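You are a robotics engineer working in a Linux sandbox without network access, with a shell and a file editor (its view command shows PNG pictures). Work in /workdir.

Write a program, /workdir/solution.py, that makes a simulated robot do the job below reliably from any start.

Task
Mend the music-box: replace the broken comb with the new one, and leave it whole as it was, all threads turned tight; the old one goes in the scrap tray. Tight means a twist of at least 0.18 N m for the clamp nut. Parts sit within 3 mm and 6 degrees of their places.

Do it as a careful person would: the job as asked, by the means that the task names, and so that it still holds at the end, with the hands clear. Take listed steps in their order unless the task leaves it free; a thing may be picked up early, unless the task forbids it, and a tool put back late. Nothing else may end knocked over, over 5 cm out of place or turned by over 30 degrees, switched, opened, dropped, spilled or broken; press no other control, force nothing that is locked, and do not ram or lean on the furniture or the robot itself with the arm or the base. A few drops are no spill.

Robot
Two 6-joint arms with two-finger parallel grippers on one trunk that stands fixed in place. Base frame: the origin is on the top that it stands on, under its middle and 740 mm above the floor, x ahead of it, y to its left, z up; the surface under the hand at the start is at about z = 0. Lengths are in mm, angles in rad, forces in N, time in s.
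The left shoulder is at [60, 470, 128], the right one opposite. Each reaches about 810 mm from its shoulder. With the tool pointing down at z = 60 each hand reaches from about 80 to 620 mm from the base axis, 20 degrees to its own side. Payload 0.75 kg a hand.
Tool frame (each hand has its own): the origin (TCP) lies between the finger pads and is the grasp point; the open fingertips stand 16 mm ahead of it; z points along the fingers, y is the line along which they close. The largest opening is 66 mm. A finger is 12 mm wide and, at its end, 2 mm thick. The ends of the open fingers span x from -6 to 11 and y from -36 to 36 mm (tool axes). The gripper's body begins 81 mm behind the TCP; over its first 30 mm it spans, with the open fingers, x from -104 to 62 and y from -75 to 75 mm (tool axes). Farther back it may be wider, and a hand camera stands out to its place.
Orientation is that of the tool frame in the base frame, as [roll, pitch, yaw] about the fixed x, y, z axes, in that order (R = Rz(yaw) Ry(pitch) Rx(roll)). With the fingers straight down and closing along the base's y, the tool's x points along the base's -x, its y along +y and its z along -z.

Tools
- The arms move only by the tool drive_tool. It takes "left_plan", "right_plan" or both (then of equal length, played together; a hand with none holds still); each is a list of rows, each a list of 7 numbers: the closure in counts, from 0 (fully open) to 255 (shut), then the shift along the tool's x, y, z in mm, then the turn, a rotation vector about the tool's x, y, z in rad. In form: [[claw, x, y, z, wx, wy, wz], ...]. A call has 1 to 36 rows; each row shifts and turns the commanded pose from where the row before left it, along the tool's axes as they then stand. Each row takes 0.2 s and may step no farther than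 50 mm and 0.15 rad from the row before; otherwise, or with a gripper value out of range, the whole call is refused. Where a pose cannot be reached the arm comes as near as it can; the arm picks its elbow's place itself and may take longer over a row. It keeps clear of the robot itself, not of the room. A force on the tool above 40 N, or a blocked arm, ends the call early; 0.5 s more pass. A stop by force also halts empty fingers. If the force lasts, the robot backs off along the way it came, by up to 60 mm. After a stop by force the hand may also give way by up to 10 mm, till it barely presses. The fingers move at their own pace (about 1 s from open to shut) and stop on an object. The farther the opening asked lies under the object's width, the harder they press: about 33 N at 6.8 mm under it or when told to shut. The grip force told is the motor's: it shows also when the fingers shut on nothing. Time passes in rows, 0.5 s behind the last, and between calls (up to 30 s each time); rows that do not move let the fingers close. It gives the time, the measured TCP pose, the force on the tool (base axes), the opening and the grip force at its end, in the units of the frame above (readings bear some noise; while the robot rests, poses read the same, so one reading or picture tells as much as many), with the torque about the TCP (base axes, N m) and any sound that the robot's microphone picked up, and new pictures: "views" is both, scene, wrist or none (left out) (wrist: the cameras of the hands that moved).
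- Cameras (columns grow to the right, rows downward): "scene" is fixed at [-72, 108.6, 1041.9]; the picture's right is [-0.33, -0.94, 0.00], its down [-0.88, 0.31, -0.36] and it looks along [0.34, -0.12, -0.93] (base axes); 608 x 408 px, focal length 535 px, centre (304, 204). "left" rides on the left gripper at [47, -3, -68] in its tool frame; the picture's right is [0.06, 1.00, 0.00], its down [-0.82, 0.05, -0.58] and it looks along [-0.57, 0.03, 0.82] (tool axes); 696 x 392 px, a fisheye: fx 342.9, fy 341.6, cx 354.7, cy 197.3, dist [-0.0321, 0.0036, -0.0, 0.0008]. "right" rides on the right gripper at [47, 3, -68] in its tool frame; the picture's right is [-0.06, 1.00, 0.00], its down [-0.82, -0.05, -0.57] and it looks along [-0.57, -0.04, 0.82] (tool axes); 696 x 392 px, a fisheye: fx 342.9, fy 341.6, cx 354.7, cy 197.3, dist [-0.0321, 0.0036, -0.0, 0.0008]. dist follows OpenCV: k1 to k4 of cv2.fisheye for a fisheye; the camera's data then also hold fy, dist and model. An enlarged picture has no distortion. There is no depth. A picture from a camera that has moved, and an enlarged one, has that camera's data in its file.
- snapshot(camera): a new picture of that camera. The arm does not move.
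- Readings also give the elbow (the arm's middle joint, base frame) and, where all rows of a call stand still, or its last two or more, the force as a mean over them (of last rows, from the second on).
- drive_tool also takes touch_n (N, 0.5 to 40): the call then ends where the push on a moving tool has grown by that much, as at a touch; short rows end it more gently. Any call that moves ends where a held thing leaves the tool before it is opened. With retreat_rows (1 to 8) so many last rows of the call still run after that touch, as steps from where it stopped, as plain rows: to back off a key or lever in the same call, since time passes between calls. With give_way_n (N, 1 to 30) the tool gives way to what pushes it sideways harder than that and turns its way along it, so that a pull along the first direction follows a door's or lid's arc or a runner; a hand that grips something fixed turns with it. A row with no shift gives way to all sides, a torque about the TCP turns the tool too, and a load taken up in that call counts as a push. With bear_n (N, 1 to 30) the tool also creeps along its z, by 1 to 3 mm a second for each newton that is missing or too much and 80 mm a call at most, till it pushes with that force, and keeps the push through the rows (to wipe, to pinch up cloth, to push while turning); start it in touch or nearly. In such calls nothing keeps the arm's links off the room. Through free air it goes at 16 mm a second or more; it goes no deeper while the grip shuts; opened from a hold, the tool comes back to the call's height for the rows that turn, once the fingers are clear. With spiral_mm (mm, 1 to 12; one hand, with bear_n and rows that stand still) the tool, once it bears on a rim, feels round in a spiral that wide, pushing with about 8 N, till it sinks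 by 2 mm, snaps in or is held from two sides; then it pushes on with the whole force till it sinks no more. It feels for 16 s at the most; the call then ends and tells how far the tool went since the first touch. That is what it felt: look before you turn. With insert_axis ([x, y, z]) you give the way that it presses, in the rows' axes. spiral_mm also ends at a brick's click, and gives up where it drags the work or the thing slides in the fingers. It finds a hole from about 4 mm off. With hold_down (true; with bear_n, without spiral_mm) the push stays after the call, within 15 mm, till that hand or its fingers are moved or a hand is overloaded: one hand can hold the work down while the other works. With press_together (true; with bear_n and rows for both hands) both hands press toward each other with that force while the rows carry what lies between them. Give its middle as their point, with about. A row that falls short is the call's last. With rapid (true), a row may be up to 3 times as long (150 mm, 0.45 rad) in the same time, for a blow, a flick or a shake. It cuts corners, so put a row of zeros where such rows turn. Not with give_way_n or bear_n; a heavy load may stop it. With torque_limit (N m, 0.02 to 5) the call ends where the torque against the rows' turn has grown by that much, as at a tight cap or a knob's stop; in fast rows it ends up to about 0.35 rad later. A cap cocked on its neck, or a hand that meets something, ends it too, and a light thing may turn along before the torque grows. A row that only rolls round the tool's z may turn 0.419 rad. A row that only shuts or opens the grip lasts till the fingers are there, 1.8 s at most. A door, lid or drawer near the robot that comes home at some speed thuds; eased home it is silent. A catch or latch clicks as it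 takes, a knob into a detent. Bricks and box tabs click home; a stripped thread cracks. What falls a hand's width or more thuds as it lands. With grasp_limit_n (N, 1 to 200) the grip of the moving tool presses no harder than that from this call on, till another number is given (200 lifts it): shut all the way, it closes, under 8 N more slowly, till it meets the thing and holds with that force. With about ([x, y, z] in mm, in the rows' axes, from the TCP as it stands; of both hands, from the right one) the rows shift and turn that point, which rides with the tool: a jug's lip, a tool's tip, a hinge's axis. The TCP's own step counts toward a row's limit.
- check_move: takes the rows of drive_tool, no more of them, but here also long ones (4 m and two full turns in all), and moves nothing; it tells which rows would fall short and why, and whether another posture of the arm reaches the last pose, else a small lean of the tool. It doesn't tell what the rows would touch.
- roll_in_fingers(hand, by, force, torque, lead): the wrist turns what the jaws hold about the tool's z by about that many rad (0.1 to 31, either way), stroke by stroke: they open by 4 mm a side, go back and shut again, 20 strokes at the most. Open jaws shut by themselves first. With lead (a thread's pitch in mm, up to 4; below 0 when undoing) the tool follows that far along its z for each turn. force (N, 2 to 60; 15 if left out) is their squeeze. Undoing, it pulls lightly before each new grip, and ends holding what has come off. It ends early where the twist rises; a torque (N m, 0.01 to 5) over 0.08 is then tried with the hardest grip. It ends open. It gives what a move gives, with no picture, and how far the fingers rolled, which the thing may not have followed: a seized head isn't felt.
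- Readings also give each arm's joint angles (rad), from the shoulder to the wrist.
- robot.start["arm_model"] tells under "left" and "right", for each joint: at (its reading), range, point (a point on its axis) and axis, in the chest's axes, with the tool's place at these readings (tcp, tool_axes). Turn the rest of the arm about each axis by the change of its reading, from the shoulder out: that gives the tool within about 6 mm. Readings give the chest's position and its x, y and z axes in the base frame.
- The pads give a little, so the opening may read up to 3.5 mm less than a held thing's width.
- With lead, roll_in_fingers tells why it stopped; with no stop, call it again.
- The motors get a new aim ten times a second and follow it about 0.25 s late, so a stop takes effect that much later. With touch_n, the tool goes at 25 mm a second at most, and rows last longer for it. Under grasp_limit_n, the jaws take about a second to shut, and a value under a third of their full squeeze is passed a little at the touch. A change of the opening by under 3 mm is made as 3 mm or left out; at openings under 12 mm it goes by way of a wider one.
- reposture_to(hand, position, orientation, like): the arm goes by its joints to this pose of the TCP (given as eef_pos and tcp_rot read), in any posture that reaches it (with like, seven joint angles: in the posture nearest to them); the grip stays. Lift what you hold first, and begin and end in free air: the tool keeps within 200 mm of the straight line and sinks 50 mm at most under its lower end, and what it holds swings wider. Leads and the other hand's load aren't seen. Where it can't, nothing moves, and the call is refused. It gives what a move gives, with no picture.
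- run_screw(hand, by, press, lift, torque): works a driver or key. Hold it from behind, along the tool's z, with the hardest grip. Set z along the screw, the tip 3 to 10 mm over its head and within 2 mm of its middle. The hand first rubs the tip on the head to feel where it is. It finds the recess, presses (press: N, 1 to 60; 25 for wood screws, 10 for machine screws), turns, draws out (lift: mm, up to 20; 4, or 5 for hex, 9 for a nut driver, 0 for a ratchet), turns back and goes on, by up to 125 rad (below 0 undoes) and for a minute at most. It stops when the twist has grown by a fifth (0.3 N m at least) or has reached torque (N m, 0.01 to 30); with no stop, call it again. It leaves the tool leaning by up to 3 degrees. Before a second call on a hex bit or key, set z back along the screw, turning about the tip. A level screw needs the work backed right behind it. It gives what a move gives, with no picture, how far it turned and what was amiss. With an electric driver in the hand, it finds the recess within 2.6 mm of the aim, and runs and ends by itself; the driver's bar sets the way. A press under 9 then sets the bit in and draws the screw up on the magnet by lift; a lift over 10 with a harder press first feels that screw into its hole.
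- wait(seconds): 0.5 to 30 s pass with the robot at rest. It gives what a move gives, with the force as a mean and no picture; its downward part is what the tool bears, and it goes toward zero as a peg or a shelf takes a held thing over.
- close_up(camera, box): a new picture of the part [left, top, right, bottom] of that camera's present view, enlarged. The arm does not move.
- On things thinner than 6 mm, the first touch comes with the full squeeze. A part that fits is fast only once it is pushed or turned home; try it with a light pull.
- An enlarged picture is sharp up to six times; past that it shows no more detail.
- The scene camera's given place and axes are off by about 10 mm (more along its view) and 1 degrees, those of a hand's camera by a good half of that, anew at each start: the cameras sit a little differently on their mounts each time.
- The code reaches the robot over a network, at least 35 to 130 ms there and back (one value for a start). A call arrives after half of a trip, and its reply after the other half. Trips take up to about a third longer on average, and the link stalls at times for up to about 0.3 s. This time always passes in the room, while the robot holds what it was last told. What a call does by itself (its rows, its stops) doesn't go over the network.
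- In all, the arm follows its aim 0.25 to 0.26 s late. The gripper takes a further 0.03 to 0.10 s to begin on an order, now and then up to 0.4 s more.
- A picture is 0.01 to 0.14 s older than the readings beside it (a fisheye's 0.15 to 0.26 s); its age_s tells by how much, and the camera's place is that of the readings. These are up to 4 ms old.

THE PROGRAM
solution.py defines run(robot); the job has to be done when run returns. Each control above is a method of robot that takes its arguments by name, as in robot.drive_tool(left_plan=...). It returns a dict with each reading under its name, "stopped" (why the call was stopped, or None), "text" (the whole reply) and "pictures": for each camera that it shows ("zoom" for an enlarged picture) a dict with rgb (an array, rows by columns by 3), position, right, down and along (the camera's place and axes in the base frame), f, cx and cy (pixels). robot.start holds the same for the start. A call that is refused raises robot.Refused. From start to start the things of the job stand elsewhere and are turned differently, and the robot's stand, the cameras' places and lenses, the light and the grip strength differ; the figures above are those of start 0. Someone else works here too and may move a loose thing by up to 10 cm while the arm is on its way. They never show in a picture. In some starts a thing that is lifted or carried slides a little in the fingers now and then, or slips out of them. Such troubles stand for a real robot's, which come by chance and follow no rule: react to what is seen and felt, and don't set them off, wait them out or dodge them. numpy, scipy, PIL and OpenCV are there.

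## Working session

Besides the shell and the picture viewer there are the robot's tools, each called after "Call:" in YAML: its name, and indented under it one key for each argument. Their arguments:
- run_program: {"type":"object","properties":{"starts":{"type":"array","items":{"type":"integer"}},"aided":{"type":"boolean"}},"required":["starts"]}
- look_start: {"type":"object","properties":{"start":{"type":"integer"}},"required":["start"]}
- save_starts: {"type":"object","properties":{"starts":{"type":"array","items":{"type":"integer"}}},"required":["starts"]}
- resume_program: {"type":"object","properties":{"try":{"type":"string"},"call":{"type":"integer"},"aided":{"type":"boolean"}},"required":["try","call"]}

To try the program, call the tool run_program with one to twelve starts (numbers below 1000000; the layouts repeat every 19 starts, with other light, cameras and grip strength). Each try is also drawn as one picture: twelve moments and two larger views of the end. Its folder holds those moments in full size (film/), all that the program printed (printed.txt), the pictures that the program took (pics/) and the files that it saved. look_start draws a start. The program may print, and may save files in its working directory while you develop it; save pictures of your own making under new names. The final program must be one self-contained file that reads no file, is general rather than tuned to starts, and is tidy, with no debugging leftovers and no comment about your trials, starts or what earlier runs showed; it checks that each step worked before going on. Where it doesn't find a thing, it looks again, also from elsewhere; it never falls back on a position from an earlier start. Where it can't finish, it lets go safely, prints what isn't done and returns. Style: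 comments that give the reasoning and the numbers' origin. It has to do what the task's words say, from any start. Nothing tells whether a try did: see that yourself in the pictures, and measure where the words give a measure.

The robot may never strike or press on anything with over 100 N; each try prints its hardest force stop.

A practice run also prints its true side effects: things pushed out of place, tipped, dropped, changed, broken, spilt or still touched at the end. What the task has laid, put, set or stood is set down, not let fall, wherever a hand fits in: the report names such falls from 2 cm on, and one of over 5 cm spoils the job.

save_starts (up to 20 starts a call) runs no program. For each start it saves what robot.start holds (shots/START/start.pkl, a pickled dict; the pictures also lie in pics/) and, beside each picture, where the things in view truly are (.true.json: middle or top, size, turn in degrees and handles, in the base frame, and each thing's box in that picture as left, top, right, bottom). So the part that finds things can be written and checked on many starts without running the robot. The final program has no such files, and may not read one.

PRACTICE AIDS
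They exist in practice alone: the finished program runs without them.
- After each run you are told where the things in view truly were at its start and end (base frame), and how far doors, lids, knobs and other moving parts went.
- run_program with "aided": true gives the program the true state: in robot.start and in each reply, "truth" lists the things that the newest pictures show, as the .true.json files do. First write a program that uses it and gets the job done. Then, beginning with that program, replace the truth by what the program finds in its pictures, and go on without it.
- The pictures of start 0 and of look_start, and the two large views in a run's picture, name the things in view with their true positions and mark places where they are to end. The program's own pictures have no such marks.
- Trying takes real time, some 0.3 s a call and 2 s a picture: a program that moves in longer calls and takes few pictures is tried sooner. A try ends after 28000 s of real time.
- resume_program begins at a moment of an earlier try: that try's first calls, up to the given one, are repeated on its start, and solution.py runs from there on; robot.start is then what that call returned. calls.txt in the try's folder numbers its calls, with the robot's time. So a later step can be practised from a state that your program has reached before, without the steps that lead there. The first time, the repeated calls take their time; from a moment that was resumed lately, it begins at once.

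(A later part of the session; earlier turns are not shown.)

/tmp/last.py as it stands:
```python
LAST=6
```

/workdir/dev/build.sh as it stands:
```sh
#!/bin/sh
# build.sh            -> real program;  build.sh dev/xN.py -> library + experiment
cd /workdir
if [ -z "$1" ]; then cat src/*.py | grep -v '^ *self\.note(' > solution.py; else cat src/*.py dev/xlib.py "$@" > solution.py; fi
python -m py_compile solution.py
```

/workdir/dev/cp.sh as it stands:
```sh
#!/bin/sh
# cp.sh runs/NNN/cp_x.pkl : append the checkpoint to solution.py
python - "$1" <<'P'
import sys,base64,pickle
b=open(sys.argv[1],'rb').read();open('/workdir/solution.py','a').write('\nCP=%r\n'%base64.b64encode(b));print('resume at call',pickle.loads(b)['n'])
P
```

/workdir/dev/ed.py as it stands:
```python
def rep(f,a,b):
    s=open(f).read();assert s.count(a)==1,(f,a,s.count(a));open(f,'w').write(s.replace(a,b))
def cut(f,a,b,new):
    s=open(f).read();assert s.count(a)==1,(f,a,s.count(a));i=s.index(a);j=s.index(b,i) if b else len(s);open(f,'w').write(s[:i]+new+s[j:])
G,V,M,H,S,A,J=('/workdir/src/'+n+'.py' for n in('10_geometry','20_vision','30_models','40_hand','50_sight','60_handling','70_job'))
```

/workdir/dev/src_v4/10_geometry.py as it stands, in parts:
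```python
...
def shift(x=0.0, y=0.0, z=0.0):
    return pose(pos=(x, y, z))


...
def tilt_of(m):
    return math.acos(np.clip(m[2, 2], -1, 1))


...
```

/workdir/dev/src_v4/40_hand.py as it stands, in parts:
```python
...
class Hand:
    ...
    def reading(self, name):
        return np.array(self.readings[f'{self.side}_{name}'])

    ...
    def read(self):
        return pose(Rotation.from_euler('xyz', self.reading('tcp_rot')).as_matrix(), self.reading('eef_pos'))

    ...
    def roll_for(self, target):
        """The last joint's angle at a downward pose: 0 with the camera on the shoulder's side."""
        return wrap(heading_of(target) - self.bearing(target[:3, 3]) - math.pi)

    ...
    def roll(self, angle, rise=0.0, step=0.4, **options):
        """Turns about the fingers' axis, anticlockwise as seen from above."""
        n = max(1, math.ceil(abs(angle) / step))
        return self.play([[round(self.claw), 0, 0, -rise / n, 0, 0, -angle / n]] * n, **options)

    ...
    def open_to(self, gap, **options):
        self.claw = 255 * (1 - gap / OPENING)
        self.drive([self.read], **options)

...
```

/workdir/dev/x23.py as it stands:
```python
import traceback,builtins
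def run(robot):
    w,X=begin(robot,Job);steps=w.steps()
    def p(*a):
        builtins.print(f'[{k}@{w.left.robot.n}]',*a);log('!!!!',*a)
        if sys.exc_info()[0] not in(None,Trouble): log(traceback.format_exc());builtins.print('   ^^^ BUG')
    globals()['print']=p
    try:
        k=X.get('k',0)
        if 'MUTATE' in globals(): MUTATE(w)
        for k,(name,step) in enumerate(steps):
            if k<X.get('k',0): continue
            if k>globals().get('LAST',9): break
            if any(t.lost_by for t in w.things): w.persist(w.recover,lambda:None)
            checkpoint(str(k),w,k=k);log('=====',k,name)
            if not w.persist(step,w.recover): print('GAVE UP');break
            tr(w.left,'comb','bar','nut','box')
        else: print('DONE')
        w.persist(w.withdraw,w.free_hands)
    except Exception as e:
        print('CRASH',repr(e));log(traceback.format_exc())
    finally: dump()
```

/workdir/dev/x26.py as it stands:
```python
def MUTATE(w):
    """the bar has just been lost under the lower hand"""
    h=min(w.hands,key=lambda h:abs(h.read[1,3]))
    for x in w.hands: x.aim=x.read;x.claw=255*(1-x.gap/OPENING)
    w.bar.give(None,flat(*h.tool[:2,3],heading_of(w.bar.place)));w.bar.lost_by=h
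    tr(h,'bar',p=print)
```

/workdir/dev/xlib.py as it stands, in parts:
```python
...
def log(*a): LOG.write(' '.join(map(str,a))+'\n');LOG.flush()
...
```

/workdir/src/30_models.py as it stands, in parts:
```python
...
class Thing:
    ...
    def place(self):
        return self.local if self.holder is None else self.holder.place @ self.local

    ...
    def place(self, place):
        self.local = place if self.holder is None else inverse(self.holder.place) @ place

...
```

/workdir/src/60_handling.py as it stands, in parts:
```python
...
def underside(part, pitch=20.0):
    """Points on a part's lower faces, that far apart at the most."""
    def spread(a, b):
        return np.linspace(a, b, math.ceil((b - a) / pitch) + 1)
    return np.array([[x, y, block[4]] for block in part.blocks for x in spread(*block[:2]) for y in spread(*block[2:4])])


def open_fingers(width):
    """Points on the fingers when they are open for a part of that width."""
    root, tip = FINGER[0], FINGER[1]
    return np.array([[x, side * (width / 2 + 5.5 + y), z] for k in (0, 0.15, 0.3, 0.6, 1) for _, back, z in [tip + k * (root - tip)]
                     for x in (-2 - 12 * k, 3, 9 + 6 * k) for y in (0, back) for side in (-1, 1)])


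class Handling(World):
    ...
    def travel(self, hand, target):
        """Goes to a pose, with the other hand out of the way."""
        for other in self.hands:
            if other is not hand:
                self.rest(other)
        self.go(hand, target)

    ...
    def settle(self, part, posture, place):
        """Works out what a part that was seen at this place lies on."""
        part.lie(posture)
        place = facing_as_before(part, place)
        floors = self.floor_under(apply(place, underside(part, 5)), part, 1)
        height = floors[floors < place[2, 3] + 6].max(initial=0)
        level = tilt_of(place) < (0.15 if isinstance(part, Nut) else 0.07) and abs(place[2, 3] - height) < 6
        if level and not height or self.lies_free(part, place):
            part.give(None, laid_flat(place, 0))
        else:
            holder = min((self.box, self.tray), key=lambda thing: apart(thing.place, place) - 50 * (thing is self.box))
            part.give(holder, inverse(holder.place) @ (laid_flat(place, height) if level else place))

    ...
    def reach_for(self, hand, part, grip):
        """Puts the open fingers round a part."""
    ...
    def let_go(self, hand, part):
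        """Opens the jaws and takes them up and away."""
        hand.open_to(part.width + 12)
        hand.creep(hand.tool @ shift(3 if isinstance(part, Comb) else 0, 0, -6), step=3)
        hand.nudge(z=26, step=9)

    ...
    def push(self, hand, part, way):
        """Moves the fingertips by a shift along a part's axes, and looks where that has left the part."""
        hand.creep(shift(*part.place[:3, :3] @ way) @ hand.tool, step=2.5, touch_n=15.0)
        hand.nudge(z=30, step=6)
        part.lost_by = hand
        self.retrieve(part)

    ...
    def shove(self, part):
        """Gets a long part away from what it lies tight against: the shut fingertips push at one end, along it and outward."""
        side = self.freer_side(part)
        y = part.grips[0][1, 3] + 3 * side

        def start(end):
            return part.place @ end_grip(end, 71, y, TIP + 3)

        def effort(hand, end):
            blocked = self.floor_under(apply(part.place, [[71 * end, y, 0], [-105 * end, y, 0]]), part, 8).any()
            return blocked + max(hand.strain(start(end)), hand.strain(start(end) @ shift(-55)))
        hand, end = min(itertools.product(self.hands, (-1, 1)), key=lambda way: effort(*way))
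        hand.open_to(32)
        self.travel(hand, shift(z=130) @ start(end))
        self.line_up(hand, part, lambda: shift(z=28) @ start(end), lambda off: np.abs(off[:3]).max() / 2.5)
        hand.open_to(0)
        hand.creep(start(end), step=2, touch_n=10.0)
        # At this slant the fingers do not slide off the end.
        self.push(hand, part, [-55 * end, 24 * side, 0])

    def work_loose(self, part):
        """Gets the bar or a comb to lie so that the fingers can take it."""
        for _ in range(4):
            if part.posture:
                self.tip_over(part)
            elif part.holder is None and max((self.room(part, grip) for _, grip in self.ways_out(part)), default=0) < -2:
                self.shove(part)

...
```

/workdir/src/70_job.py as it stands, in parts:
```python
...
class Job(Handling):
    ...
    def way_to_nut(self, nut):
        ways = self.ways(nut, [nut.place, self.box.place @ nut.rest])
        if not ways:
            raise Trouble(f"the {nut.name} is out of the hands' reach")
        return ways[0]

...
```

```bash
cd /workdir && sed -n 18,85p runs/052_start11/log.txt | cut -c1-190
```

```text
  #5 fallen r clamp bar | 0.79 p1 [273. -80.  -5.] h-46 t1 | 0.78 p1 [277. -84.   1.] h134 t0
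   truth [('clamp bar', [275.0, -90.0, 11.0], -46.0, 90)]
   [453 drive_tool] stopped in row 9 (right hand): TOUCH; CP now lies on the row's line, as far along as the tool got
   [454 drive_tool] stopped in row 11 (right hand): TOUCH; CP now lies on the row's line, as far along as the tool got
  #6 t=741 see r music-box 0.73 n=272 d [-2.6 -2.5 -2.1  0.5  0.1  1. ] tcp [  56.4 -110.5  200.4] sp [0.42 0.76 0.41]
  #6 fallen r clamp bar | 0.79 p0 [272. -92.   1.] h-46 t7 | 0.78 p0 [272. -92.   2.] h-46 t6 | 0.78 p0 [272. -92.   2.] h134 t6
   truth [('clamp bar', [268.0, -97.0, 4.0], -47.0, 0)]
  #7 t=746 see r music-box 0.53 n=153 d [ 2.1  2.  -3.3  1.1 -0.9 -0.6] tcp [  62.6 -118.9  117.5] sp [0.42 0.47 0.39]
  #7 fallen r clamp bar | 0.87 p0 [274. -89.  -3.] h134 t3 | 0.87 p0 [274. -89.  -3.] h-46 t3 | 0.49 p0 [260. -94.  23.] h-42 t12
   truth [('clamp bar', [268.0, -97.0, 4.0], -47.0, 0)]
  #8 t=755 see r clamp bar 0.91 n=120 d [-1.7  2.5  8.6  0.2  0.4  1.3] tcp [ 68.9  -3.8 155.6] sp [0.99 3.62 1.65]
  #9 t=757 see r clamp bar 0.91 n=120 d [ 3.8  1.7 -1.7  0.   0.  -1. ] tcp [72.9  3.6 79. ] sp [0.2  1.17 0.79]
  #10 t=761 see r clamp bar 0.89 n=118 d [ 1.3  0.4 -1.3 -0.  -0.  -0.6] tcp [74.7 -2.8 46.1] sp [0.21 0.46 0.53]
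  #11 t=765 see r clamp bar 0.91 n=120 d [-0.3  0.1 -0.2 -0.1  0.   0.1] tcp [70.7 -2.8 47.2] sp [0.18 0.32 0.46]
  #12 t=783 see r music-box 0.70 n=349 d [-1.6 -0.5 -0.4 -1.4  0.7  0.9] tcp [ 83.3 -98.4 204.7] sp [0.37 0.55 0.5 ]
  #12 fallen r clamp bar | 0.90 p0 [251. -71.  -3.] h-53 t3 | 0.90 p0 [251. -71.  -3.] h127 t3 | 0.89 p0 [251. -72.  -1.] h-53 t4
   truth [('clamp bar', [247.0, -78.0, 4.0], -52.0, 0)]
  #13 t=788 see r music-box 0.72 n=343 d [ 2.1  1.6  2.1 -1.1 -0.7 -1.4] tcp [ 59.9 -92.1 122.7] sp [0.23 0.22 0.3 ]
  #13 fallen r clamp bar | 0.85 p0 [248. -73.   1.] h-51 t1 | 0.85 p0 [248. -73.   1.] h129 t1 | 0.70 p0 [249. -73.   6.] h-52 t10
   truth [('clamp bar', [247.0, -78.0, 4.0], -52.0, 0)]
CHECKPOINT 6 486
===== 6 put back the clamp bar
  #14 t=793 see r clamp bar 0.88 n=116 d [-1.1  0.  -0.3  0.1 -0.1  0.2] tcp [ 45.5   0.4 143.3] sp [0.87 1.42 1.  ]
  #15 t=796 see r clamp bar 0.88 n=116 d [ 3.1 -1.1 -1.5  0.1 -0.4 -1.2] tcp [49.   1.1 69.3] sp [0.21 1.01 0.62]
  #16 t=800 see r clamp bar 0.85 n=113 d [ 1.3 -0.4 -0.2  0.3  0.1 -0.6] tcp [51.  -0.3 33.5] sp [0.13 0.32 0.4 ]
  #17 t=804 see r clamp bar 0.86 n=114 d [ 0.1 -0.5 -0.3  0.   0.   0.2] tcp [49.4  0.2 33.2] sp [0.12 0.21 0.33]
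   [500 drive_tool] stopped in row 5 (right hand): TOUCH; CP now lies on the row's line, as far along as the tool got
  down clamp bar [  2.11   2.97 -12.47  -0.76   0.33   0.12] F [ 0.7  0.6 -3.8] T [ 0.22 -0.24  0.07] z 30.5
!!!! Trouble: the jaws shut to 0.0 mm on the clamp bar.
  #18 t=818 see r music-box 0.69 n=317 d [-2.  -0.1 -1.5  0.2  1.3  1.5] tcp [  57.1 -100.2  206.1] sp [0.43 0.81 0.85]
  #18 fallen r clamp bar | 0.89 p0 [249. -72.  -4.] h127 t2 | 0.89 p0 [249. -72.  -4.] h-53 t3 | 0.89 p0 [249. -72.  -3.] h-53 t4
   truth [('clamp bar', [247.0, -78.0, 4.0], -52.0, 0)]
  #19 t=824 see r music-box 0.68 n=329 d [ 1.4  0.3  5.4 -1.4 -1.5 -1.7] tcp [ 56.  -94.9 124.6] sp [0.32 0.24 0.34]
  #19 fallen r clamp bar | 0.84 p0 [247. -74.   4.] h-51 t2 | 0.84 p0 [247. -74.   4.] h129 t2 | 0.83 p0 [247. -74.   3.] h-51 t2
   truth [('clamp bar', [247.0, -78.0, 4.0], -52.0, 0)]
  #20 t=829 see r clamp bar 0.83 n=111 d [-1.7  0.2 -1.1  0.1 -0.1  0.3] tcp [ 45.4   0.8 141.1] sp [0.82 1.33 0.92]
  #21 t=832 see r clamp bar 0.85 n=113 d [ 4.6 -1.  -1.6 -0.1  0.  -1.2] tcp [49.1  0.1 69.9] sp [0.25 1.07 0.62]
  #22 t=836 see r clamp bar 0.82 n=109 d [ 1.5 -1.3 -0.7  0.2 -0.2 -0.6] tcp [51.1 -2.1 32.1] sp [0.15 0.33 0.38]
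  #23 t=840 see r clamp bar 0.83 n=111 d [0.  0.1 0.  0.1 0.3 0.3] tcp [47.8  0.3 32.2] sp [0.12 0.22 0.33]
   [528 drive_tool] stopped in row 4 (right hand): TOUCH; CP now lies on the row's line, as far along as the tool got
  down clamp bar [  0.42   0.73 -12.07  -0.28  -0.31  -0.3 ] F [ 1.   1.6 -2. ] T [ 0.34 -0.06  0.01] z 30.1
!!!! Trouble: the jaws shut to 0.0 mm on the clamp bar.
  #24 t=854 see r music-box 0.71 n=329 d [-1.2  0.5 -1.6  0.9  1.3  1.7] tcp [  53.3 -100.2  207.3] sp [0.47 0.85 0.85]
  #24 fallen r clamp bar | 0.87 p0 [248. -73.  -3.] h127 t3 | 0.87 p0 [248. -73.  -3.] h-53 t3 | 0.86 p0 [248. -73.  -1.] h-53 t4
   truth [('clamp bar', [247.0, -78.0, 4.0], -52.0, 0)]
  #25 t=859 see r music-box 0.69 n=329 d [ 0.7 -0.3  5.  -1.2 -1.4 -1.7] tcp [ 56.4 -95.  125.4] sp [0.34 0.24 0.34]
  #25 fallen r clamp bar | 0.87 p0 [248. -75.   4.] h-51 t1 | 0.87 p0 [248. -75.   4.] h129 t2 | 0.87 p0 [248. -75.   4.] h-51 t2
   truth [('clamp bar', [247.0, -78.0, 4.0], -52.0, 0)]
  #26 t=865 see r clamp bar 0.85 n=113 d [-0.9  0.4 -0.6  0.1 -0.   0.2] tcp [ 47.9   0.3 140.7] sp [0.81 1.35 0.96]
  #27 t=868 see r clamp bar 0.87 n=115 d [ 4.7 -1.6 -2.3  0.1  0.3 -1.3] tcp [51.5 -1.4 68.4] sp [0.21 1.07 0.62]
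  #28 t=872 see r clamp bar 0.83 n=111 d [ 1.2 -1.2 -0.7  0.1 -0.3 -0.4] tcp [50.  -0.1 32. ] sp [0.13 0.32 0.4 ]
  #29 t=876 see r clamp bar 0.85 n=113 d [-0.2  0.3 -0.   0.1  0.2  0.2] tcp [49.1  1.  32.5] sp [0.12 0.21 0.34]
   [556 drive_tool] stopped in row 4 (right hand): TOUCH; CP now lies on the row's line, as far along as the tool got
  down clamp bar [  1.68  -0.14 -13.5   -0.29   0.03   0.01] F [ 2.4  3.8 -2.4] T [ 0.25 -0.22  0.08] z 31.5
!!!! Trouble: the jaws shut to 0.0 mm on the clamp bar.
  #30 t=889 see r music-box 0.75 n=348 d [-0.3  1.   0.1  0.1  1.2  1.6] tcp [ 53.  -98.8 207.6] sp [0.5  0.86 0.88]
  #30 fallen r clamp bar | 0.89 p0 [248. -74.  -2.] h-52 t3 | 0.89 p0 [248. -74.  -2.] h128 t3 | 0.89 p0 [248. -75.  -0.] h-52 t3
   truth [('clamp bar', [247.0, -78.0, 4.0], -52.0, 0)]
  #31 t=895 see r music-box 0.65 n=325 d [ 2.1 -0.7  2.8 -1.2 -0.7 -1.6] tcp [ 58.8 -97.6 118.1] sp [0.23 0.22 0.3 ]
  #31 fallen r clamp bar | 0.85 p0 [246. -75.   4.] h129 t1 | 0.84 p0 [246. -74.   4.] h-51 t1 | 0.83 p0 [246. -75.   4.] h-51 t3
   truth [('clamp bar', [247.0, -78.0, 4.0], -52.0, 0)]
  #32 t=901 see r clamp bar 0.88 n=116 d [-1.   0.2 -1.4  0.1 -0.1  0.3] tcp [ 24.3   0.3 140.4] sp [0.94 1.17 0.7 ]
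  #33 t=904 see r clamp bar 0.84 n=112 d [ 3.6 -2.1 -1.9  0.2  0.1 -1.1] tcp [29.2 -1.2 70.9] sp [0.32 1.08 0.53]
  #34 t=908 see r clamp bar 0.82 n=109 d [ 2.  -1.5  0.6  0.1 -0.6 -0.4] tcp [30.1 -0.2 34.4] sp [0.1  0.35 0.29]
  #35 t=912 see r clamp bar 0.81 n=108 d [-0.5  0.3 -0.5  0.1  0.2  0. ] tcp [26.2 -0.5 32.8] sp [0.11 0.22 0.27]
   [584 drive_tool] stopped in row 3 (right hand): TOUCH; CP now lies on the row's line, as far along as the tool got
  down clamp bar [  1.17   2.43 -14.63  -0.66   0.    -0.3 ] F [-2.8 -5.2 -3.1] T [ 0.27 -0.18  0.07] z 32.6
!!!! Trouble: the jaws shut to 0.0 mm on the clamp bar.
```

```bash
cd /workdir && python - <<'E'
exec(open('dev/ed.py').read())
rep(A,"for k in (0, 0.15, 0.3, 0.6, 1)","for k in (0, 0.15, 0.3, 0.46, 0.6, 1)")
rep(A,"default=0) < -2:","default=5) < 2:")
rep(A,"[-55 * end, 24 * side, 0]","[-70 * end, 34 * side, 0]")
rep(A,"[-105 * end, y, 0]","[-115 * end, y, 0]")
rep(A,"start(end) @ shift(-55)","start(end) @ shift(-70)")
E
sh dev/build.sh dev/x23.py dev/x26.py /tmp/last.py; sh dev/cp.sh runs/048_start11/cp_6.pkl
```

```text
resume at call 428
```

Call:
resume_program:
  try: "048_start11"
  call: 475
  aided: true

```text
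start 11: the program ran to its end; ended at 1255 s after 334 calls; force stops 0; side effects: none; picture: runs/053_start11/film.png
truly, at the start (base frame, mm): musical box middle [293.0, 14.0, 40.0], turned -46.0 degrees; new comb middle [232.0, -317.0, 5.0], turned 130.0 degrees; clamp bar middle [267.0, -11.0, 56.0], turned -46.0 degrees; clamp nut middle [238.0, 19.0, 67.0], turned -46.0 degrees; clamp nut middle [296.0, -42.0, 67.0], turned -46.0 degrees; broken comb middle [283.0, 3.0, 47.0], turned -46.0 degrees; scrap tray inside top [243.0, 359.0, 4.0], turned -117.0 degrees; leaflet middle [573.0, 35.0, 133.0], turned -88.0 degrees; scrap tray middle [243.0, 359.0, 13.0], turned -117.0 degrees
truly, at the end (base frame, mm): musical box middle [293.0, 14.0, 40.0], turned -46.0 degrees; new comb middle [283.0, 3.0, 47.0], turned -47.0 degrees; clamp bar middle [268.0, -11.0, 56.0], turned -46.0 degrees; clamp nut middle [201.0, 59.0, 33.0], turned 131.0 degrees; clamp nut middle [325.0, -71.0, 33.0], turned -48.0 degrees; broken comb middle [244.0, 365.0, 9.0], turned 63.0 degrees; scrap tray inside top [243.0, 359.0, 4.0], turned -117.0 degrees; scrap tray middle [243.0, 359.0, 13.0], turned -117.0 degrees
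[6@428]    truth [('clamp bar', [275.0, -90.0, 11.0], -46.0, 90)]
[6@562] Trouble: the jaws shut to 0.0 mm on the clamp bar.
[6@590] Trouble: the jaws shut to 0.0 mm on the clamp bar.
[6@695] Trouble: the jaws shut to 0.0 mm on the clamp bar.
```

```bash
cd /workdir; grep -vE "see r clamp|see r music|held|holes" runs/053_start11/log.txt | cut -c1-170 | awk 'NR<=130' | grep -vE "^  #[0-9]+ fallen" | uniq | head -70
```

```text
!!!!    truth [('clamp bar', [275.0, -90.0, 11.0], -46.0, 90)]
   truth [('clamp bar', [275.0, -90.0, 11.0], -46.0, 90)]
   [441 drive_tool] stopped in row 10 (right hand): TOUCH; CP now lies on the row's line, as far along as the tool got
   truth [('clamp bar', [271.0, -95.0, 4.0], -46.0, 0)]
   truth [('clamp bar', [252.0, -80.0, 4.0], -50.0, 0)]
   truth [('clamp bar', [230.0, -61.0, 4.0], -52.0, 0)]
   truth [('clamp bar', [209.0, -42.0, 4.0], -54.0, 0)]
CHECKPOINT 6 522
===== 6 put back the clamp bar
   truth [('clamp bar', [200.0, -33.0, 4.0], -55.0, 0)]
   [557 drive_tool] stopped in row 5 (right hand): TOUCH; CP now lies on the row's line, as far along as the tool got
  down clamp bar [-0.68  1.79 -9.56 -0.46  0.39  0.12] F [ 0.1 -2.  -2.9] T [ 0.3  -0.11  0.03] z 27.6
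!!!! Trouble: the jaws shut to 0.0 mm on the clamp bar.
   truth [('clamp bar', [200.0, -33.0, 4.0], -55.0, 0)]
   [585 drive_tool] stopped in row 5 (right hand): TOUCH; CP now lies on the row's line, as far along as the tool got
  down clamp bar [ 2.32  3.7  -8.33 -0.52  0.18 -0.22] F [-2.2 -6.4 -2.4] T [ 0.27 -0.16  0.05] z 26.3
!!!! Trouble: the jaws shut to 0.0 mm on the clamp bar.
   truth [('clamp bar', [200.0, -33.0, 4.0], -55.0, 0)]
  #38 t=969 see l clamp bar 0.91 n=120 d [-6.  14.9  6.1  1.9  1.3 -1.2] tcp [-76.6  15.7 151.6] sp [0.95 3.73 1.87]
  #39 t=972 see l clamp bar 0.88 n=117 d [-2.7  0.2 -4.6 -0.2 -0.4 -0.7] tcp [-74.   -3.1  75.7] sp [0.24 1.19 0.92]
  #40 t=976 see l clamp bar 0.87 n=115 d [-0.   0.4 -2.2 -0.1 -0.5 -0.1] tcp [-71.4  -3.2  42.5] sp [0.29 0.45 0.66]
  #41 t=980 see l clamp bar 0.89 n=118 d [-0.1  0.   0.9 -0.1  0.1 -0. ] tcp [-70.5  -3.1  47.1] sp [0.25 0.33 0.54]
   [616 drive_tool] stopped in row 35 (left hand): TOUCH; CP now lies on the row's line, as far along as the tool got
  #42 t=999 see l music-box 0.78 n=314 d [-4.9 16.3 -2.6 -0.5 -0.7  0. ] tcp [-54.1 -93.8 198.3] sp [0.37 0.65 0.65]
   truth [('clamp bar', [223.0, -61.0, 4.0], -42.0, 0)]
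  #43 t=1005 see l music-box 0.75 n=177 d [-0.5  0.5  2.9 -0.4  0.6 -0.6] tcp [ -17.6 -100.4  126.3] sp [0.22 0.5  0.54]
   truth [('clamp bar', [223.0, -61.0, 4.0], -42.0, 0)]
   truth [('clamp bar', [208.0, -47.0, 4.0], -49.0, 0)]
   truth [('clamp bar', [189.0, -25.0, 4.0], -57.0, 0)]
  #55 t=1108 see l music-box 0.66 n=314 d [-8.9 18.6 -2.9  0.1 -1.2  0.3] tcp [-75.6 -80.6 187.4] sp [0.42 0.15 0.85]
  #55 t=1108 part l clamp bar 0.84 n=104 [-43.7 -64.8 -51.1   6.3   0.9 -11.1]
  #56 t=1112 see l music-box 0.57 n=198 d [ 1.1  1.4  0.5 -0.8  0.1 -1.7] tcp [-64.7 -95.7  71.9] sp [0.21 0.22 0.28]
  #56 t=1112 part l clamp bar 0.83 n=110 [-42.5 -65.1 -54.1   5.8  -2.  -11.7]
  #57 t=1118 see l music-box 0.55 n=186 d [-0.2 -0.9  0.6  0.6 -0.3 -0.8] tcp [-70.7 -99.2  33.4] sp [0.15 0.16 0.19]
  #57 t=1118 part l clamp bar 0.79 n=106 [-42.6 -65.3 -54.2   4.2  -1.8 -12.2]
  #58 t=1123 see l music-box 0.62 n=205 d [-0.6 -0.3 -0.7  0.1 -0.1 -0. ] tcp [-69.1 -97.4  34. ] sp [0.13 0.14 0.15]
  #58 t=1123 part l clamp bar 0.82 n=109 [-42.9 -65.5 -54.3   2.5  -2.  -12.1]
  #59 t=1128 see l music-box 0.64 n=206 d [-0.5 -0.4 -0.5  0.1  0.   0. ] tcp [-68.8 -97.   34.8] sp [0.13 0.15 0.15]
  #59 t=1128 part l clamp bar 0.83 n=111 [-43.  -65.7 -54.    1.   -1.4 -12.1]
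   [690 drive_tool] stopped in row 4 (left hand): TOUCH; CP now lies on the row's line, as far along as the tool got
  down clamp bar [  3.05   0.91 -21.92  -1.62   0.27  -0.03] F [-2.3 10.2  0.3] T [-0.23 -0.14 -0.02] z 37.3
!!!! Trouble: the jaws shut to 0.0 mm on the clamp bar.
  #60 t=1142 see l music-box 0.73 n=354 d [-0.6 -0.1 -0.  -0.1  0.6  2.6] tcp [-68.  -94.8 202.6] sp [0.36 0.68 0.66]
   truth [('clamp bar', [189.0, -25.0, 4.0], -57.0, 0)]
  #61 t=1148 see l music-box 0.79 n=295 d [ 0.3 -0.3  0.8 -0.   0.3 -1. ] tcp [-63.6 -99.  120. ] sp [0.17 0.34 0.4 ]
   truth [('clamp bar', [189.0, -25.0, 4.0], -57.0, 0)]
  down clamp bar [-0.89 -1.76 -3.98  0.11 -0.16  0.59] F [-0.7 -0.8 14.2] T [-0.07 -0.02 -0.11] z 22.0
   [749 drive_tool] stopped in row 12 (right hand): TOUCH; CP now lies on the row's line, as far along as the tool got
  #77 t=1246 part r clamp bar 0.76 n=80 [-0.   0.4 -3.7 -1.7 -0.3  0. ]
   truth [('musical box', [293.0, 14.0, 40.0], -46.0, 0), ('new comb', [283.0, 3.0, 47.0], -47.0, 0), ('clamp bar', [268.0, -11.0, 56.0], -46.0, 0), ('clamp nut', [201.0,
```

```bash
cd /workdir && python - <<'E'
exec(open('dev/ed.py').read())
rep(A,"default=5) < 2:","default=5) < 4.5:")
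rep(A,"""        # At this slant the fingers do not slide off the end.
        self.push(hand, part, [-70 * end, 34 * side, 0])""","""        # Pushed off its middle line, the near end swings out by about a sixth of the way.
        self.push(hand, part, [-85 * end, 13 * side, 0])""")
rep(A,"the shut fingertips push at one end, along it and outward.","the shut fingertips push at one end.")
rep(A,"y = part.grips[0][1, 3] + 3 * side","y = part.grips[0][1, 3] + 6 * side")
rep(A,"[-115 * end, y, 0]","[-130 * end, y, 0]")
rep(A,"start(end) @ shift(-70)","start(end) @ shift(-85)")
rep(A,"""        level = tilt_of(place) < (0.15 if isinstance(part, Nut) else 0.07) and abs(place[2, 3] - height) < 6
""","""        # A tilt shows the less well, the narrower the part is.
        unseen = np.maximum(0.07, 1.7 / underside(part)[:, :2].max(0))
        level = np.linalg.norm(place[2, :2] / unseen) < 1 and abs(place[2, 3] - height) < 6
""")
E
sh dev/build.sh dev/x23.py dev/x26.py /tmp/last.py; sh dev/cp.sh runs/048_start11/cp_6.pkl
```

```text
resume at call 428
```

Call:
resume_program:
  try: "048_start11"
  call: 475
  aided: true

```text
start 11: the program ran to its end; ended at 945 s after 158 calls; force stops 0; side effects: none; picture: runs/054_start11/film.png
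truly, at the start (base frame, mm): musical box middle [293.0, 14.0, 40.0], turned -46.0 degrees; new comb middle [232.0, -317.0, 5.0], turned 130.0 degrees; clamp bar middle [267.0, -11.0, 56.0], turned -46.0 degrees; clamp nut middle [238.0, 19.0, 67.0], turned -46.0 degrees; clamp nut middle [296.0, -42.0, 67.0], turned -46.0 degrees; broken comb middle [283.0, 3.0, 47.0], turned -46.0 degrees; scrap tray inside top [243.0, 359.0, 4.0], turned -117.0 degrees; leaflet middle [573.0, 35.0, 133.0], turned -88.0 degrees; scrap tray middle [243.0, 359.0, 13.0], turned -117.0 degrees
truly, at the end (base frame, mm): musical box middle [293.0, 14.0, 40.0], turned -46.0 degrees; new comb middle [283.0, 3.0, 47.0], turned -47.0 degrees; clamp bar middle [268.0, -12.0, 56.0], turned -47.0 degrees; clamp nut middle [201.0, 59.0, 33.0], turned 131.0 degrees; clamp nut middle [325.0, -71.0, 33.0], turned -48.0 degrees; broken comb middle [244.0, 365.0, 9.0], turned 63.0 degrees; scrap tray inside top [243.0, 359.0, 4.0], turned -117.0 degrees; scrap tray middle [243.0, 359.0, 13.0], turned -117.0 degrees
[6@428]    truth [('clamp bar', [275.0, -90.0, 11.0], -46.0, 90)]
```

```bash
cd /workdir && grep -E "truth|down|stopped|Trouble" runs/054_start11/log.txt | cut -c1-150 | uniq | head -30
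```

```text
!!!!    truth [('clamp bar', [275.0, -90.0, 11.0], -46.0, 90)]
   truth [('clamp bar', [275.0, -90.0, 11.0], -46.0, 90)]
   [453 drive_tool] stopped in row 12 (right hand): TOUCH; CP now lies on the row's line, as far along as the tool got
   [454 drive_tool] stopped in row 11 (right hand): TOUCH; CP now lies on the row's line, as far along as the tool got
   truth [('clamp bar', [270.0, -95.0, 4.0], -46.0, 0)]
   truth [('clamp bar', [221.0, -50.0, 4.0], -51.0, 0)]
   truth [('clamp bar', [180.0, -5.0, 4.0], -50.0, 0)]
   truth [('clamp bar', [133.0, 49.0, 4.0], -50.0, 0)]
  down clamp bar [ 0.8  -1.85 -0.57  0.13 -0.08  0.21] F [-0.2 -0.7  4.5] T [ 0.25  0.   -0.06] z 18.6
   truth [('musical box', [293.0, 14.0, 40.0], -46.0, 0), ('new comb', [283.0, 3.0, 47.0], -47.0, 0), ('clamp bar', [268.0, -12.0, 56.0], -47.0, 0), (
```

```bash
cd /workdir; mkdir -p dev/src_v5 && cp src/*.py dev/src_v5/ && cat > dev/x27.py <<'E'
_withdraw=Job.withdraw
def _measure(w):
    if not getattr(w,'measured',0) and all(n.seated for n in w.nuts):
        w.measured=1
        for nut in w.nuts:
            h,grip=w.way_to_nut(nut)
            w.travel(h,shift(z=25)@nut.place@grip);w.reach_for(h,nut,grip)
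            way=1 if h.roll_for(h.read)<2.4 else 0
            if not way: h.roll(-1.0)
            # wrist friction, turning in free air
            T0=[]
            for _ in range(5): h.roll(0.03);T0.append(h.reading('wrist_torque')[2])
            h.open_to(0);r0=h.roll_for(h.read);R=[]
            for _ in range(14): h.roll(0.02);R.append((h.roll_for(h.read)-r0,h.reading('wrist_torque')[2]))
            R=np.array(R);log('UNDO',nut.name,np.array(T0),R.T)
            builtins.print('undo',nut.name,'peak %.2f free %.2f grip %.0f'%(np.abs(R[:,1]).max(),np.mean(T0[2:]),h.reading('grasp_force')))
            w.let_go(h,nut)
    _withdraw(w)
Job.withdraw=_measure
E
sh dev/build.sh dev/x23.py dev/x27.py
```

```text
(no output)
```

Call:
run_program:
  starts: [52,60,72,39,42,44,45,47,48,50]
  aided: true

```text
start 52: the program ran to its end; ended at 966 s after 610 calls; force stops 0; side effects: none; picture: runs/055_start52/film.png
truly, at the start (base frame, mm): musical box middle [215.0, -108.0, 40.0], turned -67.0 degrees; new comb middle [297.0, -424.0, 5.0], turned 10.0 degrees; clamp bar middle [182.0, -122.0, 56.0], turned -67.0 degrees; clamp nut middle [166.0, -83.0, 67.0], turned -67.0 degrees; clamp nut middle [198.0, -161.0, 67.0], turned -67.0 degrees; broken comb middle [201.0, -114.0, 47.0], turned -67.0 degrees; scrap tray inside top [222.0, 241.0, 4.0], turned -83.0 degrees; scrap tray middle [222.0, 241.0, 13.0], turned -83.0 degrees
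truly, at the end (base frame, mm): musical box middle [212.0, -111.0, 40.0], turned -66.0 degrees; new comb middle [199.0, -118.0, 47.0], turned -67.0 degrees; clamp bar middle [179.0, -127.0, 56.0], turned -66.0 degrees; clamp nut middle [162.0, -88.0, 67.0], turned -67.0 degrees; clamp nut middle [196.0, -164.0, 67.0], turned -60.0 degrees; broken comb middle [216.0, 247.0, 9.0], turned 98.0 degrees; scrap tray inside top [222.0, 241.0, 4.0], turned -83.0 degrees; scrap tray middle [222.0, 241.0, 13.0], turned -83.0 degrees; leaflet middle [522.0, -82.0, 133.0], turned -88.0 degrees
[8@522] Trouble: the fingers have come off the left nut.
[8@540] DONE
undo left nut peak 0.37 free -0.08 grip 33
undo right nut peak 0.36 free -0.03 grip 33

start 60: the program ran to its end; ended at 1153 s after 780 calls; force stops 0; side effects: none; picture: runs/055_start60/film.png
truly, at the start (base frame, mm): musical box middle [234.0, -164.0, 40.0], turned -76.0 degrees; new comb middle [270.0, -414.0, 5.0], turned 144.0 degrees; clamp bar middle [200.0, -173.0, 56.0], turned -76.0 degrees; clamp nut middle [189.0, -132.0, 67.0], turned -76.0 degrees; clamp nut middle [210.0, -214.0, 67.0], turned -76.0 degrees; broken comb middle [220.0, -168.0, 47.0], turned -76.0 degrees; scrap tray inside top [210.0, 210.0, 4.0], turned -58.0 degrees; leaflet middle [495.0, -81.0, 133.0], turned -88.0 degrees; scrap tray middle [210.0, 210.0, 13.0], turned -58.0 degrees
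truly, at the end (base frame, mm): musical box middle [234.0, -164.0, 40.0], turned -76.0 degrees; new comb middle [220.0, -168.0, 47.0], turned -76.0 degrees; clamp bar middle [200.0, -174.0, 56.0], turned -76.0 degrees; clamp nut middle [189.0, -133.0, 67.0], turned -129.0 degrees; clamp nut middle [210.0, -214.0, 67.0], turned -47.0 degrees; broken comb middle [217.0, 203.0, 9.0], turned 123.0 degrees; scrap tray inside top [220.0, 214.0, 4.0], turned -57.0 degrees; scrap tray middle [220.0, 214.0, 13.0], turned -57.0 degrees; leaflet middle [495.0, -81.0, 133.0], turned -88.0 degrees
[4@278] Trouble: the broken comb has slipped out of the left hand.
[4@359] Trouble: the broken comb has slipped out of the left hand.
[8@712] DONE
undo left nut peak 0.41 free -0.01 grip 33
undo right nut peak 0.33 free -0.04 grip 33

start 72: the program ran to its end; ended at 1760 s after 1062 calls; force stops 0; side effects: none; picture: runs/055_start72/film.png
truly, at the start (base frame, mm): musical box middle [225.0, -81.0, 40.0], turned -131.0 degrees; new comb middle [259.0, -342.0, 5.0], turned 16.0 degrees; clamp bar middle [198.0, -58.0, 56.0], turned -131.0 degrees; clamp nut middle [225.0, -26.0, 67.0], turned -131.0 degrees; clamp nut middle [170.0, -90.0, 67.0], turned -131.0 degrees; broken comb middle [214.0, -72.0, 47.0], turned -131.0 degrees; scrap tray inside top [374.0, 297.0, 4.0], turned -77.0 degrees; leaflet middle [570.0, -115.0, 133.0], turned -87.0 degrees; scrap tray middle [374.0, 297.0, 13.0], turned -77.0 degrees
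truly, at the end (base frame, mm): musical box middle [225.0, -80.0, 40.0], turned -131.0 degrees; new comb middle [214.0, -71.0, 47.0], turned -131.0 degrees; clamp bar middle [198.0, -56.0, 56.0], turned -130.0 degrees; clamp nut middle [225.0, -25.0, 67.0], turned 118.0 degrees; clamp nut middle [170.0, -89.0, 67.0], turned 170.0 degrees; broken comb middle [384.0, 285.0, 9.0], turned -78.0 degrees; scrap tray inside top [374.0, 297.0, 4.0], turned -77.0 degrees; scrap tray middle [374.0, 297.0, 13.0], turned -77.0 degrees; leaflet middle [570.0, -115.0, 133.0], turned -87.0 degrees
[1@71] Trouble: the fingers have come off the left nut.
[3@238] Trouble: the clamp bar has slipped out of the left hand.
[5@410] Trouble: the new comb is out of the right hand's reach.
[6@636] Trouble: the clamp bar has slipped out of the right hand.
[6@694] Trouble: the clamp bar has slipped out of the right hand.
[8@962] Trouble: the fingers have come off the left nut.
[8@981] DONE
undo left nut peak 0.28 free -0.02 grip 33
undo right nut peak 0.31 free -0.05 grip 33

start 39: the program ran to its end; ended at 1027 s after 682 calls; force stops 0; side effects: none; picture: runs/055_start39/film.png
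truly, at the start (base frame, mm): musical box middle [298.0, 88.0, 40.0], turned -119.0 degrees; new comb middle [210.0, -271.0, 5.0], turned -101.0 degrees; clamp bar middle [267.0, 105.0, 56.0], turned -119.0 degrees; clamp nut middle [287.0, 142.0, 67.0], turned -119.0 degrees; clamp nut middle [246.0, 69.0, 67.0], turned -119.0 degrees; broken comb middle [285.0, 95.0, 47.0], turned -119.0 degrees; scrap tray inside top [307.0, 392.0, 4.0], turned -76.0 degrees; leaflet middle [583.0, 95.0, 133.0], turned -93.0 degrees; scrap tray middle [307.0, 392.0, 13.0], turned -76.0 degrees
truly, at the end (base frame, mm): musical box middle [297.0, 89.0, 40.0], turned -120.0 degrees; new comb middle [284.0, 97.0, 47.0], turned -120.0 degrees; clamp bar middle [266.0, 107.0, 56.0], turned -120.0 degrees; clamp nut middle [287.0, 143.0, 67.0], turned -111.0 degrees; clamp nut middle [245.0, 71.0, 67.0], turned -64.0 degrees; broken comb middle [305.0, 399.0, 9.0], turned 103.0 degrees; scrap tray inside top [307.0, 392.0, 4.0], turned -76.0 degrees; scrap tray middle [307.0, 392.0, 13.0], turned -76.0 degrees
[5@321] Trouble: the new comb has slipped out of the right hand.
[8@607] DONE
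undo left nut peak 0.29 free -0.01 grip 33
undo right nut peak 0.31 free 0.00 grip 33

start 42: the program ran to its end; ended at 918 s after 625 calls; force stops 0; side effects: none; picture: runs/055_start42/film.png
truly, at the start (base frame, mm): musical box middle [291.0, -99.0, 40.0], turned -101.0 degrees; new comb middle [296.0, -357.0, 5.0], turned -132.0 degrees; clamp bar middle [256.0, -92.0, 56.0], turned -101.0 degrees; clamp nut middle [264.0, -51.0, 67.0], turned -101.0 degrees; clamp nut middle [248.0, -133.0, 67.0], turned -101.0 degrees; broken comb middle [277.0, -96.0, 47.0], turned -101.0 degrees; scrap tray inside top [253.0, 237.0, 4.0], turned -122.0 degrees; leaflet middle [547.0, -94.0, 133.0], turned -88.0 degrees; scrap tray middle [253.0, 237.0, 13.0], turned -122.0 degrees
truly, at the end (base frame, mm): musical box middle [287.0, -102.0, 40.0], turned -99.0 degrees; new comb middle [272.0, -99.0, 47.0], turned -99.0 degrees; clamp bar middle [251.0, -96.0, 56.0], turned -99.0 degrees; clamp nut middle [258.0, -55.0, 67.0], turned -158.0 degrees; clamp nut middle [245.0, -138.0, 67.0], turned -153.0 degrees; broken comb middle [254.0, 247.0, 9.0], turned 58.0 degrees; scrap tray inside top [253.0, 237.0, 4.0], turned -122.0 degrees; scrap tray middle [253.0, 237.0, 13.0], turned -122.0 degrees
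[8@554] DONE
undo left nut peak 0.36 free 0.02 grip 33
undo right nut peak 0.40 free -0.00 grip 33

start 44: the program ran to its end; ended at 1234 s after 943 calls; force stops 0; side effects: none; picture: runs/055_start44/film.png
truly, at the start (base frame, mm): musical box middle [290.0, -92.0, 40.0], turned -68.0 degrees; new comb middle [386.0, -351.0, 5.0], turned 5.0 degrees; clamp bar middle [256.0, -105.0, 56.0], turned -68.0 degrees; clamp nut middle [241.0, -66.0, 67.0], turned -68.0 degrees; clamp nut middle [272.0, -145.0, 67.0], turned -68.0 degrees; broken comb middle [276.0, -98.0, 47.0], turned -68.0 degrees; scrap tray inside top [187.0, 234.0, 4.0], turned -121.0 degrees; leaflet middle [546.0, -46.0, 133.0], turned -90.0 degrees; scrap tray middle [187.0, 234.0, 13.0], turned -121.0 degrees
truly, at the end (base frame, mm): musical box middle [289.0, -93.0, 40.0], turned -68.0 degrees; new comb middle [279.0, -99.0, 64.0], turned -72.0 degrees; clamp bar middle [159.0, -139.0, 4.0], turned -68.0 degrees; clamp nut middle [219.0, -17.0, 33.0], turned -44.0 degrees; clamp nut middle [292.0, -193.0, 33.0], turned -43.0 degrees; broken comb middle [187.0, 246.0, 9.0], turned 58.0 degrees; scrap tray inside top [185.0, 235.0, 4.0], turned -122.0 degrees; scrap tray middle [185.0, 235.0, 13.0], turned -122.0 degrees
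[5@336] Trouble: the new comb has slipped out of the right hand.
[5@361] Trouble: the new comb is not where it was.
[5@384] Trouble: the new comb is not where it was.
[5@407] Trouble: the new comb is not where it was.
[5@487] Trouble: the new comb is not where it was.
[5@576] Trouble: the new comb is not where it was.
[5@699] Trouble: the right hand does not get to the new comb.
[5@715] Trouble: the new comb is not where it was.
[5@771] Trouble: the new comb is not where it was.
[5@903] Trouble: the right hand does not get to the new comb.
[5@919] Trouble: the new comb is not where it was.
[5@942] Trouble: the new comb is not where it was.
[5@942] GAVE UP

start 45: the program ran to its end; ended at 1098 s after 752 calls; force stops 0; side effects: none; picture: runs/055_start45/film.png
truly, at the start (base frame, mm): musical box middle [241.0, 16.0, 40.0], turned -115.0 degrees; new comb middle [289.0, -271.0, 5.0], turned -109.0 degrees; clamp bar middle [208.0, 32.0, 56.0], turned -115.0 degrees; clamp nut middle [226.0, 70.0, 67.0], turned -115.0 degrees; clamp nut middle [191.0, -6.0, 67.0], turned -115.0 degrees; broken comb middle [228.0, 23.0, 47.0], turned -115.0 degrees; scrap tray inside top [280.0, 338.0, 4.0], turned -96.0 degrees; leaflet middle [532.0, 56.0, 133.0], turned -99.0 degrees; scrap tray middle [280.0, 338.0, 13.0], turned -96.0 degrees
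truly, at the end (base frame, mm): musical box middle [240.0, 16.0, 40.0], turned -115.0 degrees; new comb middle [227.0, 21.0, 47.0], turned -115.0 degrees; clamp bar middle [208.0, 30.0, 56.0], turned -115.0 degrees; clamp nut middle [225.0, 69.0, 67.0], turned -112.0 degrees; clamp nut middle [190.0, -7.0, 67.0], turned 162.0 degrees; broken comb middle [279.0, 345.0, 9.0], turned 84.0 degrees; scrap tray inside top [280.0, 338.0, 4.0], turned -96.0 degrees; scrap tray middle [280.0, 338.0, 13.0], turned -96.0 degrees
[8@681] DONE
undo left nut peak 0.36 free -0.06 grip 33
undo right nut peak 0.34 free 0.03 grip 33

start 47: the program ran to its end; ended at 952 s after 639 calls; force stops 0; side effects: none; picture: runs/055_start47/film.png
truly, at the start (base frame, mm): musical box middle [278.0, -50.0, 40.0], turned -50.0 degrees; new comb middle [224.0, -317.0, 5.0], turned -101.0 degrees; clamp bar middle [251.0, -73.0, 56.0], turned -50.0 degrees; clamp nut middle [224.0, -41.0, 67.0], turned -50.0 degrees; clamp nut middle [278.0, -106.0, 67.0], turned -50.0 degrees; broken comb middle [267.0, -60.0, 47.0], turned -50.0 degrees; scrap tray inside top [230.0, 266.0, 4.0], turned -80.0 degrees; leaflet middle [621.0, 64.0, 133.0], turned -89.0 degrees; scrap tray middle [230.0, 266.0, 13.0], turned -80.0 degrees
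truly, at the end (base frame, mm): musical box middle [278.0, -51.0, 40.0], turned -50.0 degrees; new comb middle [266.0, -61.0, 47.0], turned -50.0 degrees; clamp bar middle [251.0, -73.0, 56.0], turned -50.0 degrees; clamp nut middle [224.0, -42.0, 67.0], turned -42.0 degrees; clamp nut middle [278.0, -106.0, 67.0], turned -12.0 degrees; broken comb middle [237.0, 257.0, 9.0], turned -80.0 degrees; scrap tray inside top [230.0, 266.0, 4.0], turned -80.0 degrees; scrap tray middle [230.0, 266.0, 13.0], turned -80.0 degrees
[8@567] DONE
undo left nut peak 0.33 free -0.00 grip 33
undo right nut peak 0.34 free -0.00 grip 34

start 48: the program ran to its end; ended at 1243 s after 815 calls; force stops 0; side effects: none; picture: runs/055_start48/film.png
truly, at the start (base frame, mm): musical box middle [287.0, -21.0, 40.0], turned -110.0 degrees; new comb middle [212.0, -338.0, 5.0], turned -74.0 degrees; clamp bar middle [253.0, -9.0, 56.0], turned -110.0 degrees; clamp nut middle [267.0, 30.0, 67.0], turned -110.0 degrees; clamp nut middle [239.0, -49.0, 67.0], turned -110.0 degrees; broken comb middle [273.0, -16.0, 47.0], turned -110.0 degrees; scrap tray inside top [318.0, 316.0, 4.0], turned -97.0 degrees; scrap tray middle [318.0, 316.0, 13.0], turned -97.0 degrees; leaflet middle [565.0, 27.0, 133.0], turned -96.0 degrees
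truly, at the end (base frame, mm): musical box middle [286.0, -20.0, 40.0], turned -110.0 degrees; new comb middle [273.0, -16.0, 47.0], turned -110.0 degrees; clamp bar middle [253.0, -9.0, 56.0], turned -110.0 degrees; clamp nut middle [267.0, 31.0, 67.0], turned -18.0 degrees; clamp nut middle [238.0, -48.0, 67.0], turned -132.0 degrees; broken comb middle [324.0, 309.0, 9.0], turned -97.0 degrees; scrap tray inside top [318.0, 316.0, 4.0], turned -97.0 degrees; scrap tray middle [318.0, 316.0, 13.0], turned -97.0 degrees
[5@420] Trouble: the new comb does not go onto the studs.
[8@738] DONE
undo left nut peak 0.35 free -0.03 grip 33
undo right nut peak 0.34 free 0.01 grip 33

start 50: the program ran to its end; ended at 1127 s after 772 calls; force stops 1, the hardest at 40 N; side effects: none; picture: runs/055_start50/film.png
truly, at the start (base frame, mm): musical box middle [213.0, -53.0, 40.0], turned -124.0 degrees; new comb middle [338.0, -339.0, 5.0], turned -47.0 degrees; clamp bar middle [183.0, -33.0, 56.0], turned -124.0 degrees; clamp nut middle [206.0, 2.0, 67.0], turned -124.0 degrees; clamp nut middle [159.0, -68.0, 67.0], turned -124.0 degrees; broken comb middle [200.0, -45.0, 47.0], turned -124.0 degrees; scrap tray inside top [354.0, 283.0, 4.0], turned -86.0 degrees; scrap tray middle [354.0, 283.0, 13.0], turned -86.0 degrees; leaflet middle [616.0, 14.0, 133.0], turned -97.0 degrees
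truly, at the end (base frame, mm): musical box middle [213.0, -54.0, 40.0], turned -124.0 degrees; new comb middle [200.0, -46.0, 47.0], turned -124.0 degrees; clamp bar middle [183.0, -34.0, 56.0], turned -124.0 degrees; clamp nut middle [207.0, 1.0, 67.0], turned -24.0 degrees; clamp nut middle [159.0, -69.0, 67.0], turned 123.0 degrees; broken comb middle [349.0, 275.0, 9.0], turned 95.0 degrees; scrap tray inside top [354.0, 283.0, 4.0], turned -86.0 degrees; scrap tray middle [354.0, 283.0, 13.0], turned -86.0 degrees
[4@249] Trouble: the jaws shut to 33.0 mm on the broken comb.
[4@292] Trouble: the jaws shut to 25.7 mm on the broken comb.
[4@335] Trouble: the jaws shut to 25.7 mm on the broken comb.
[8@698] DONE
undo left nut peak 0.25 free -0.05 grip 33
undo right nut peak 0.30 free 0.01 grip 34
```

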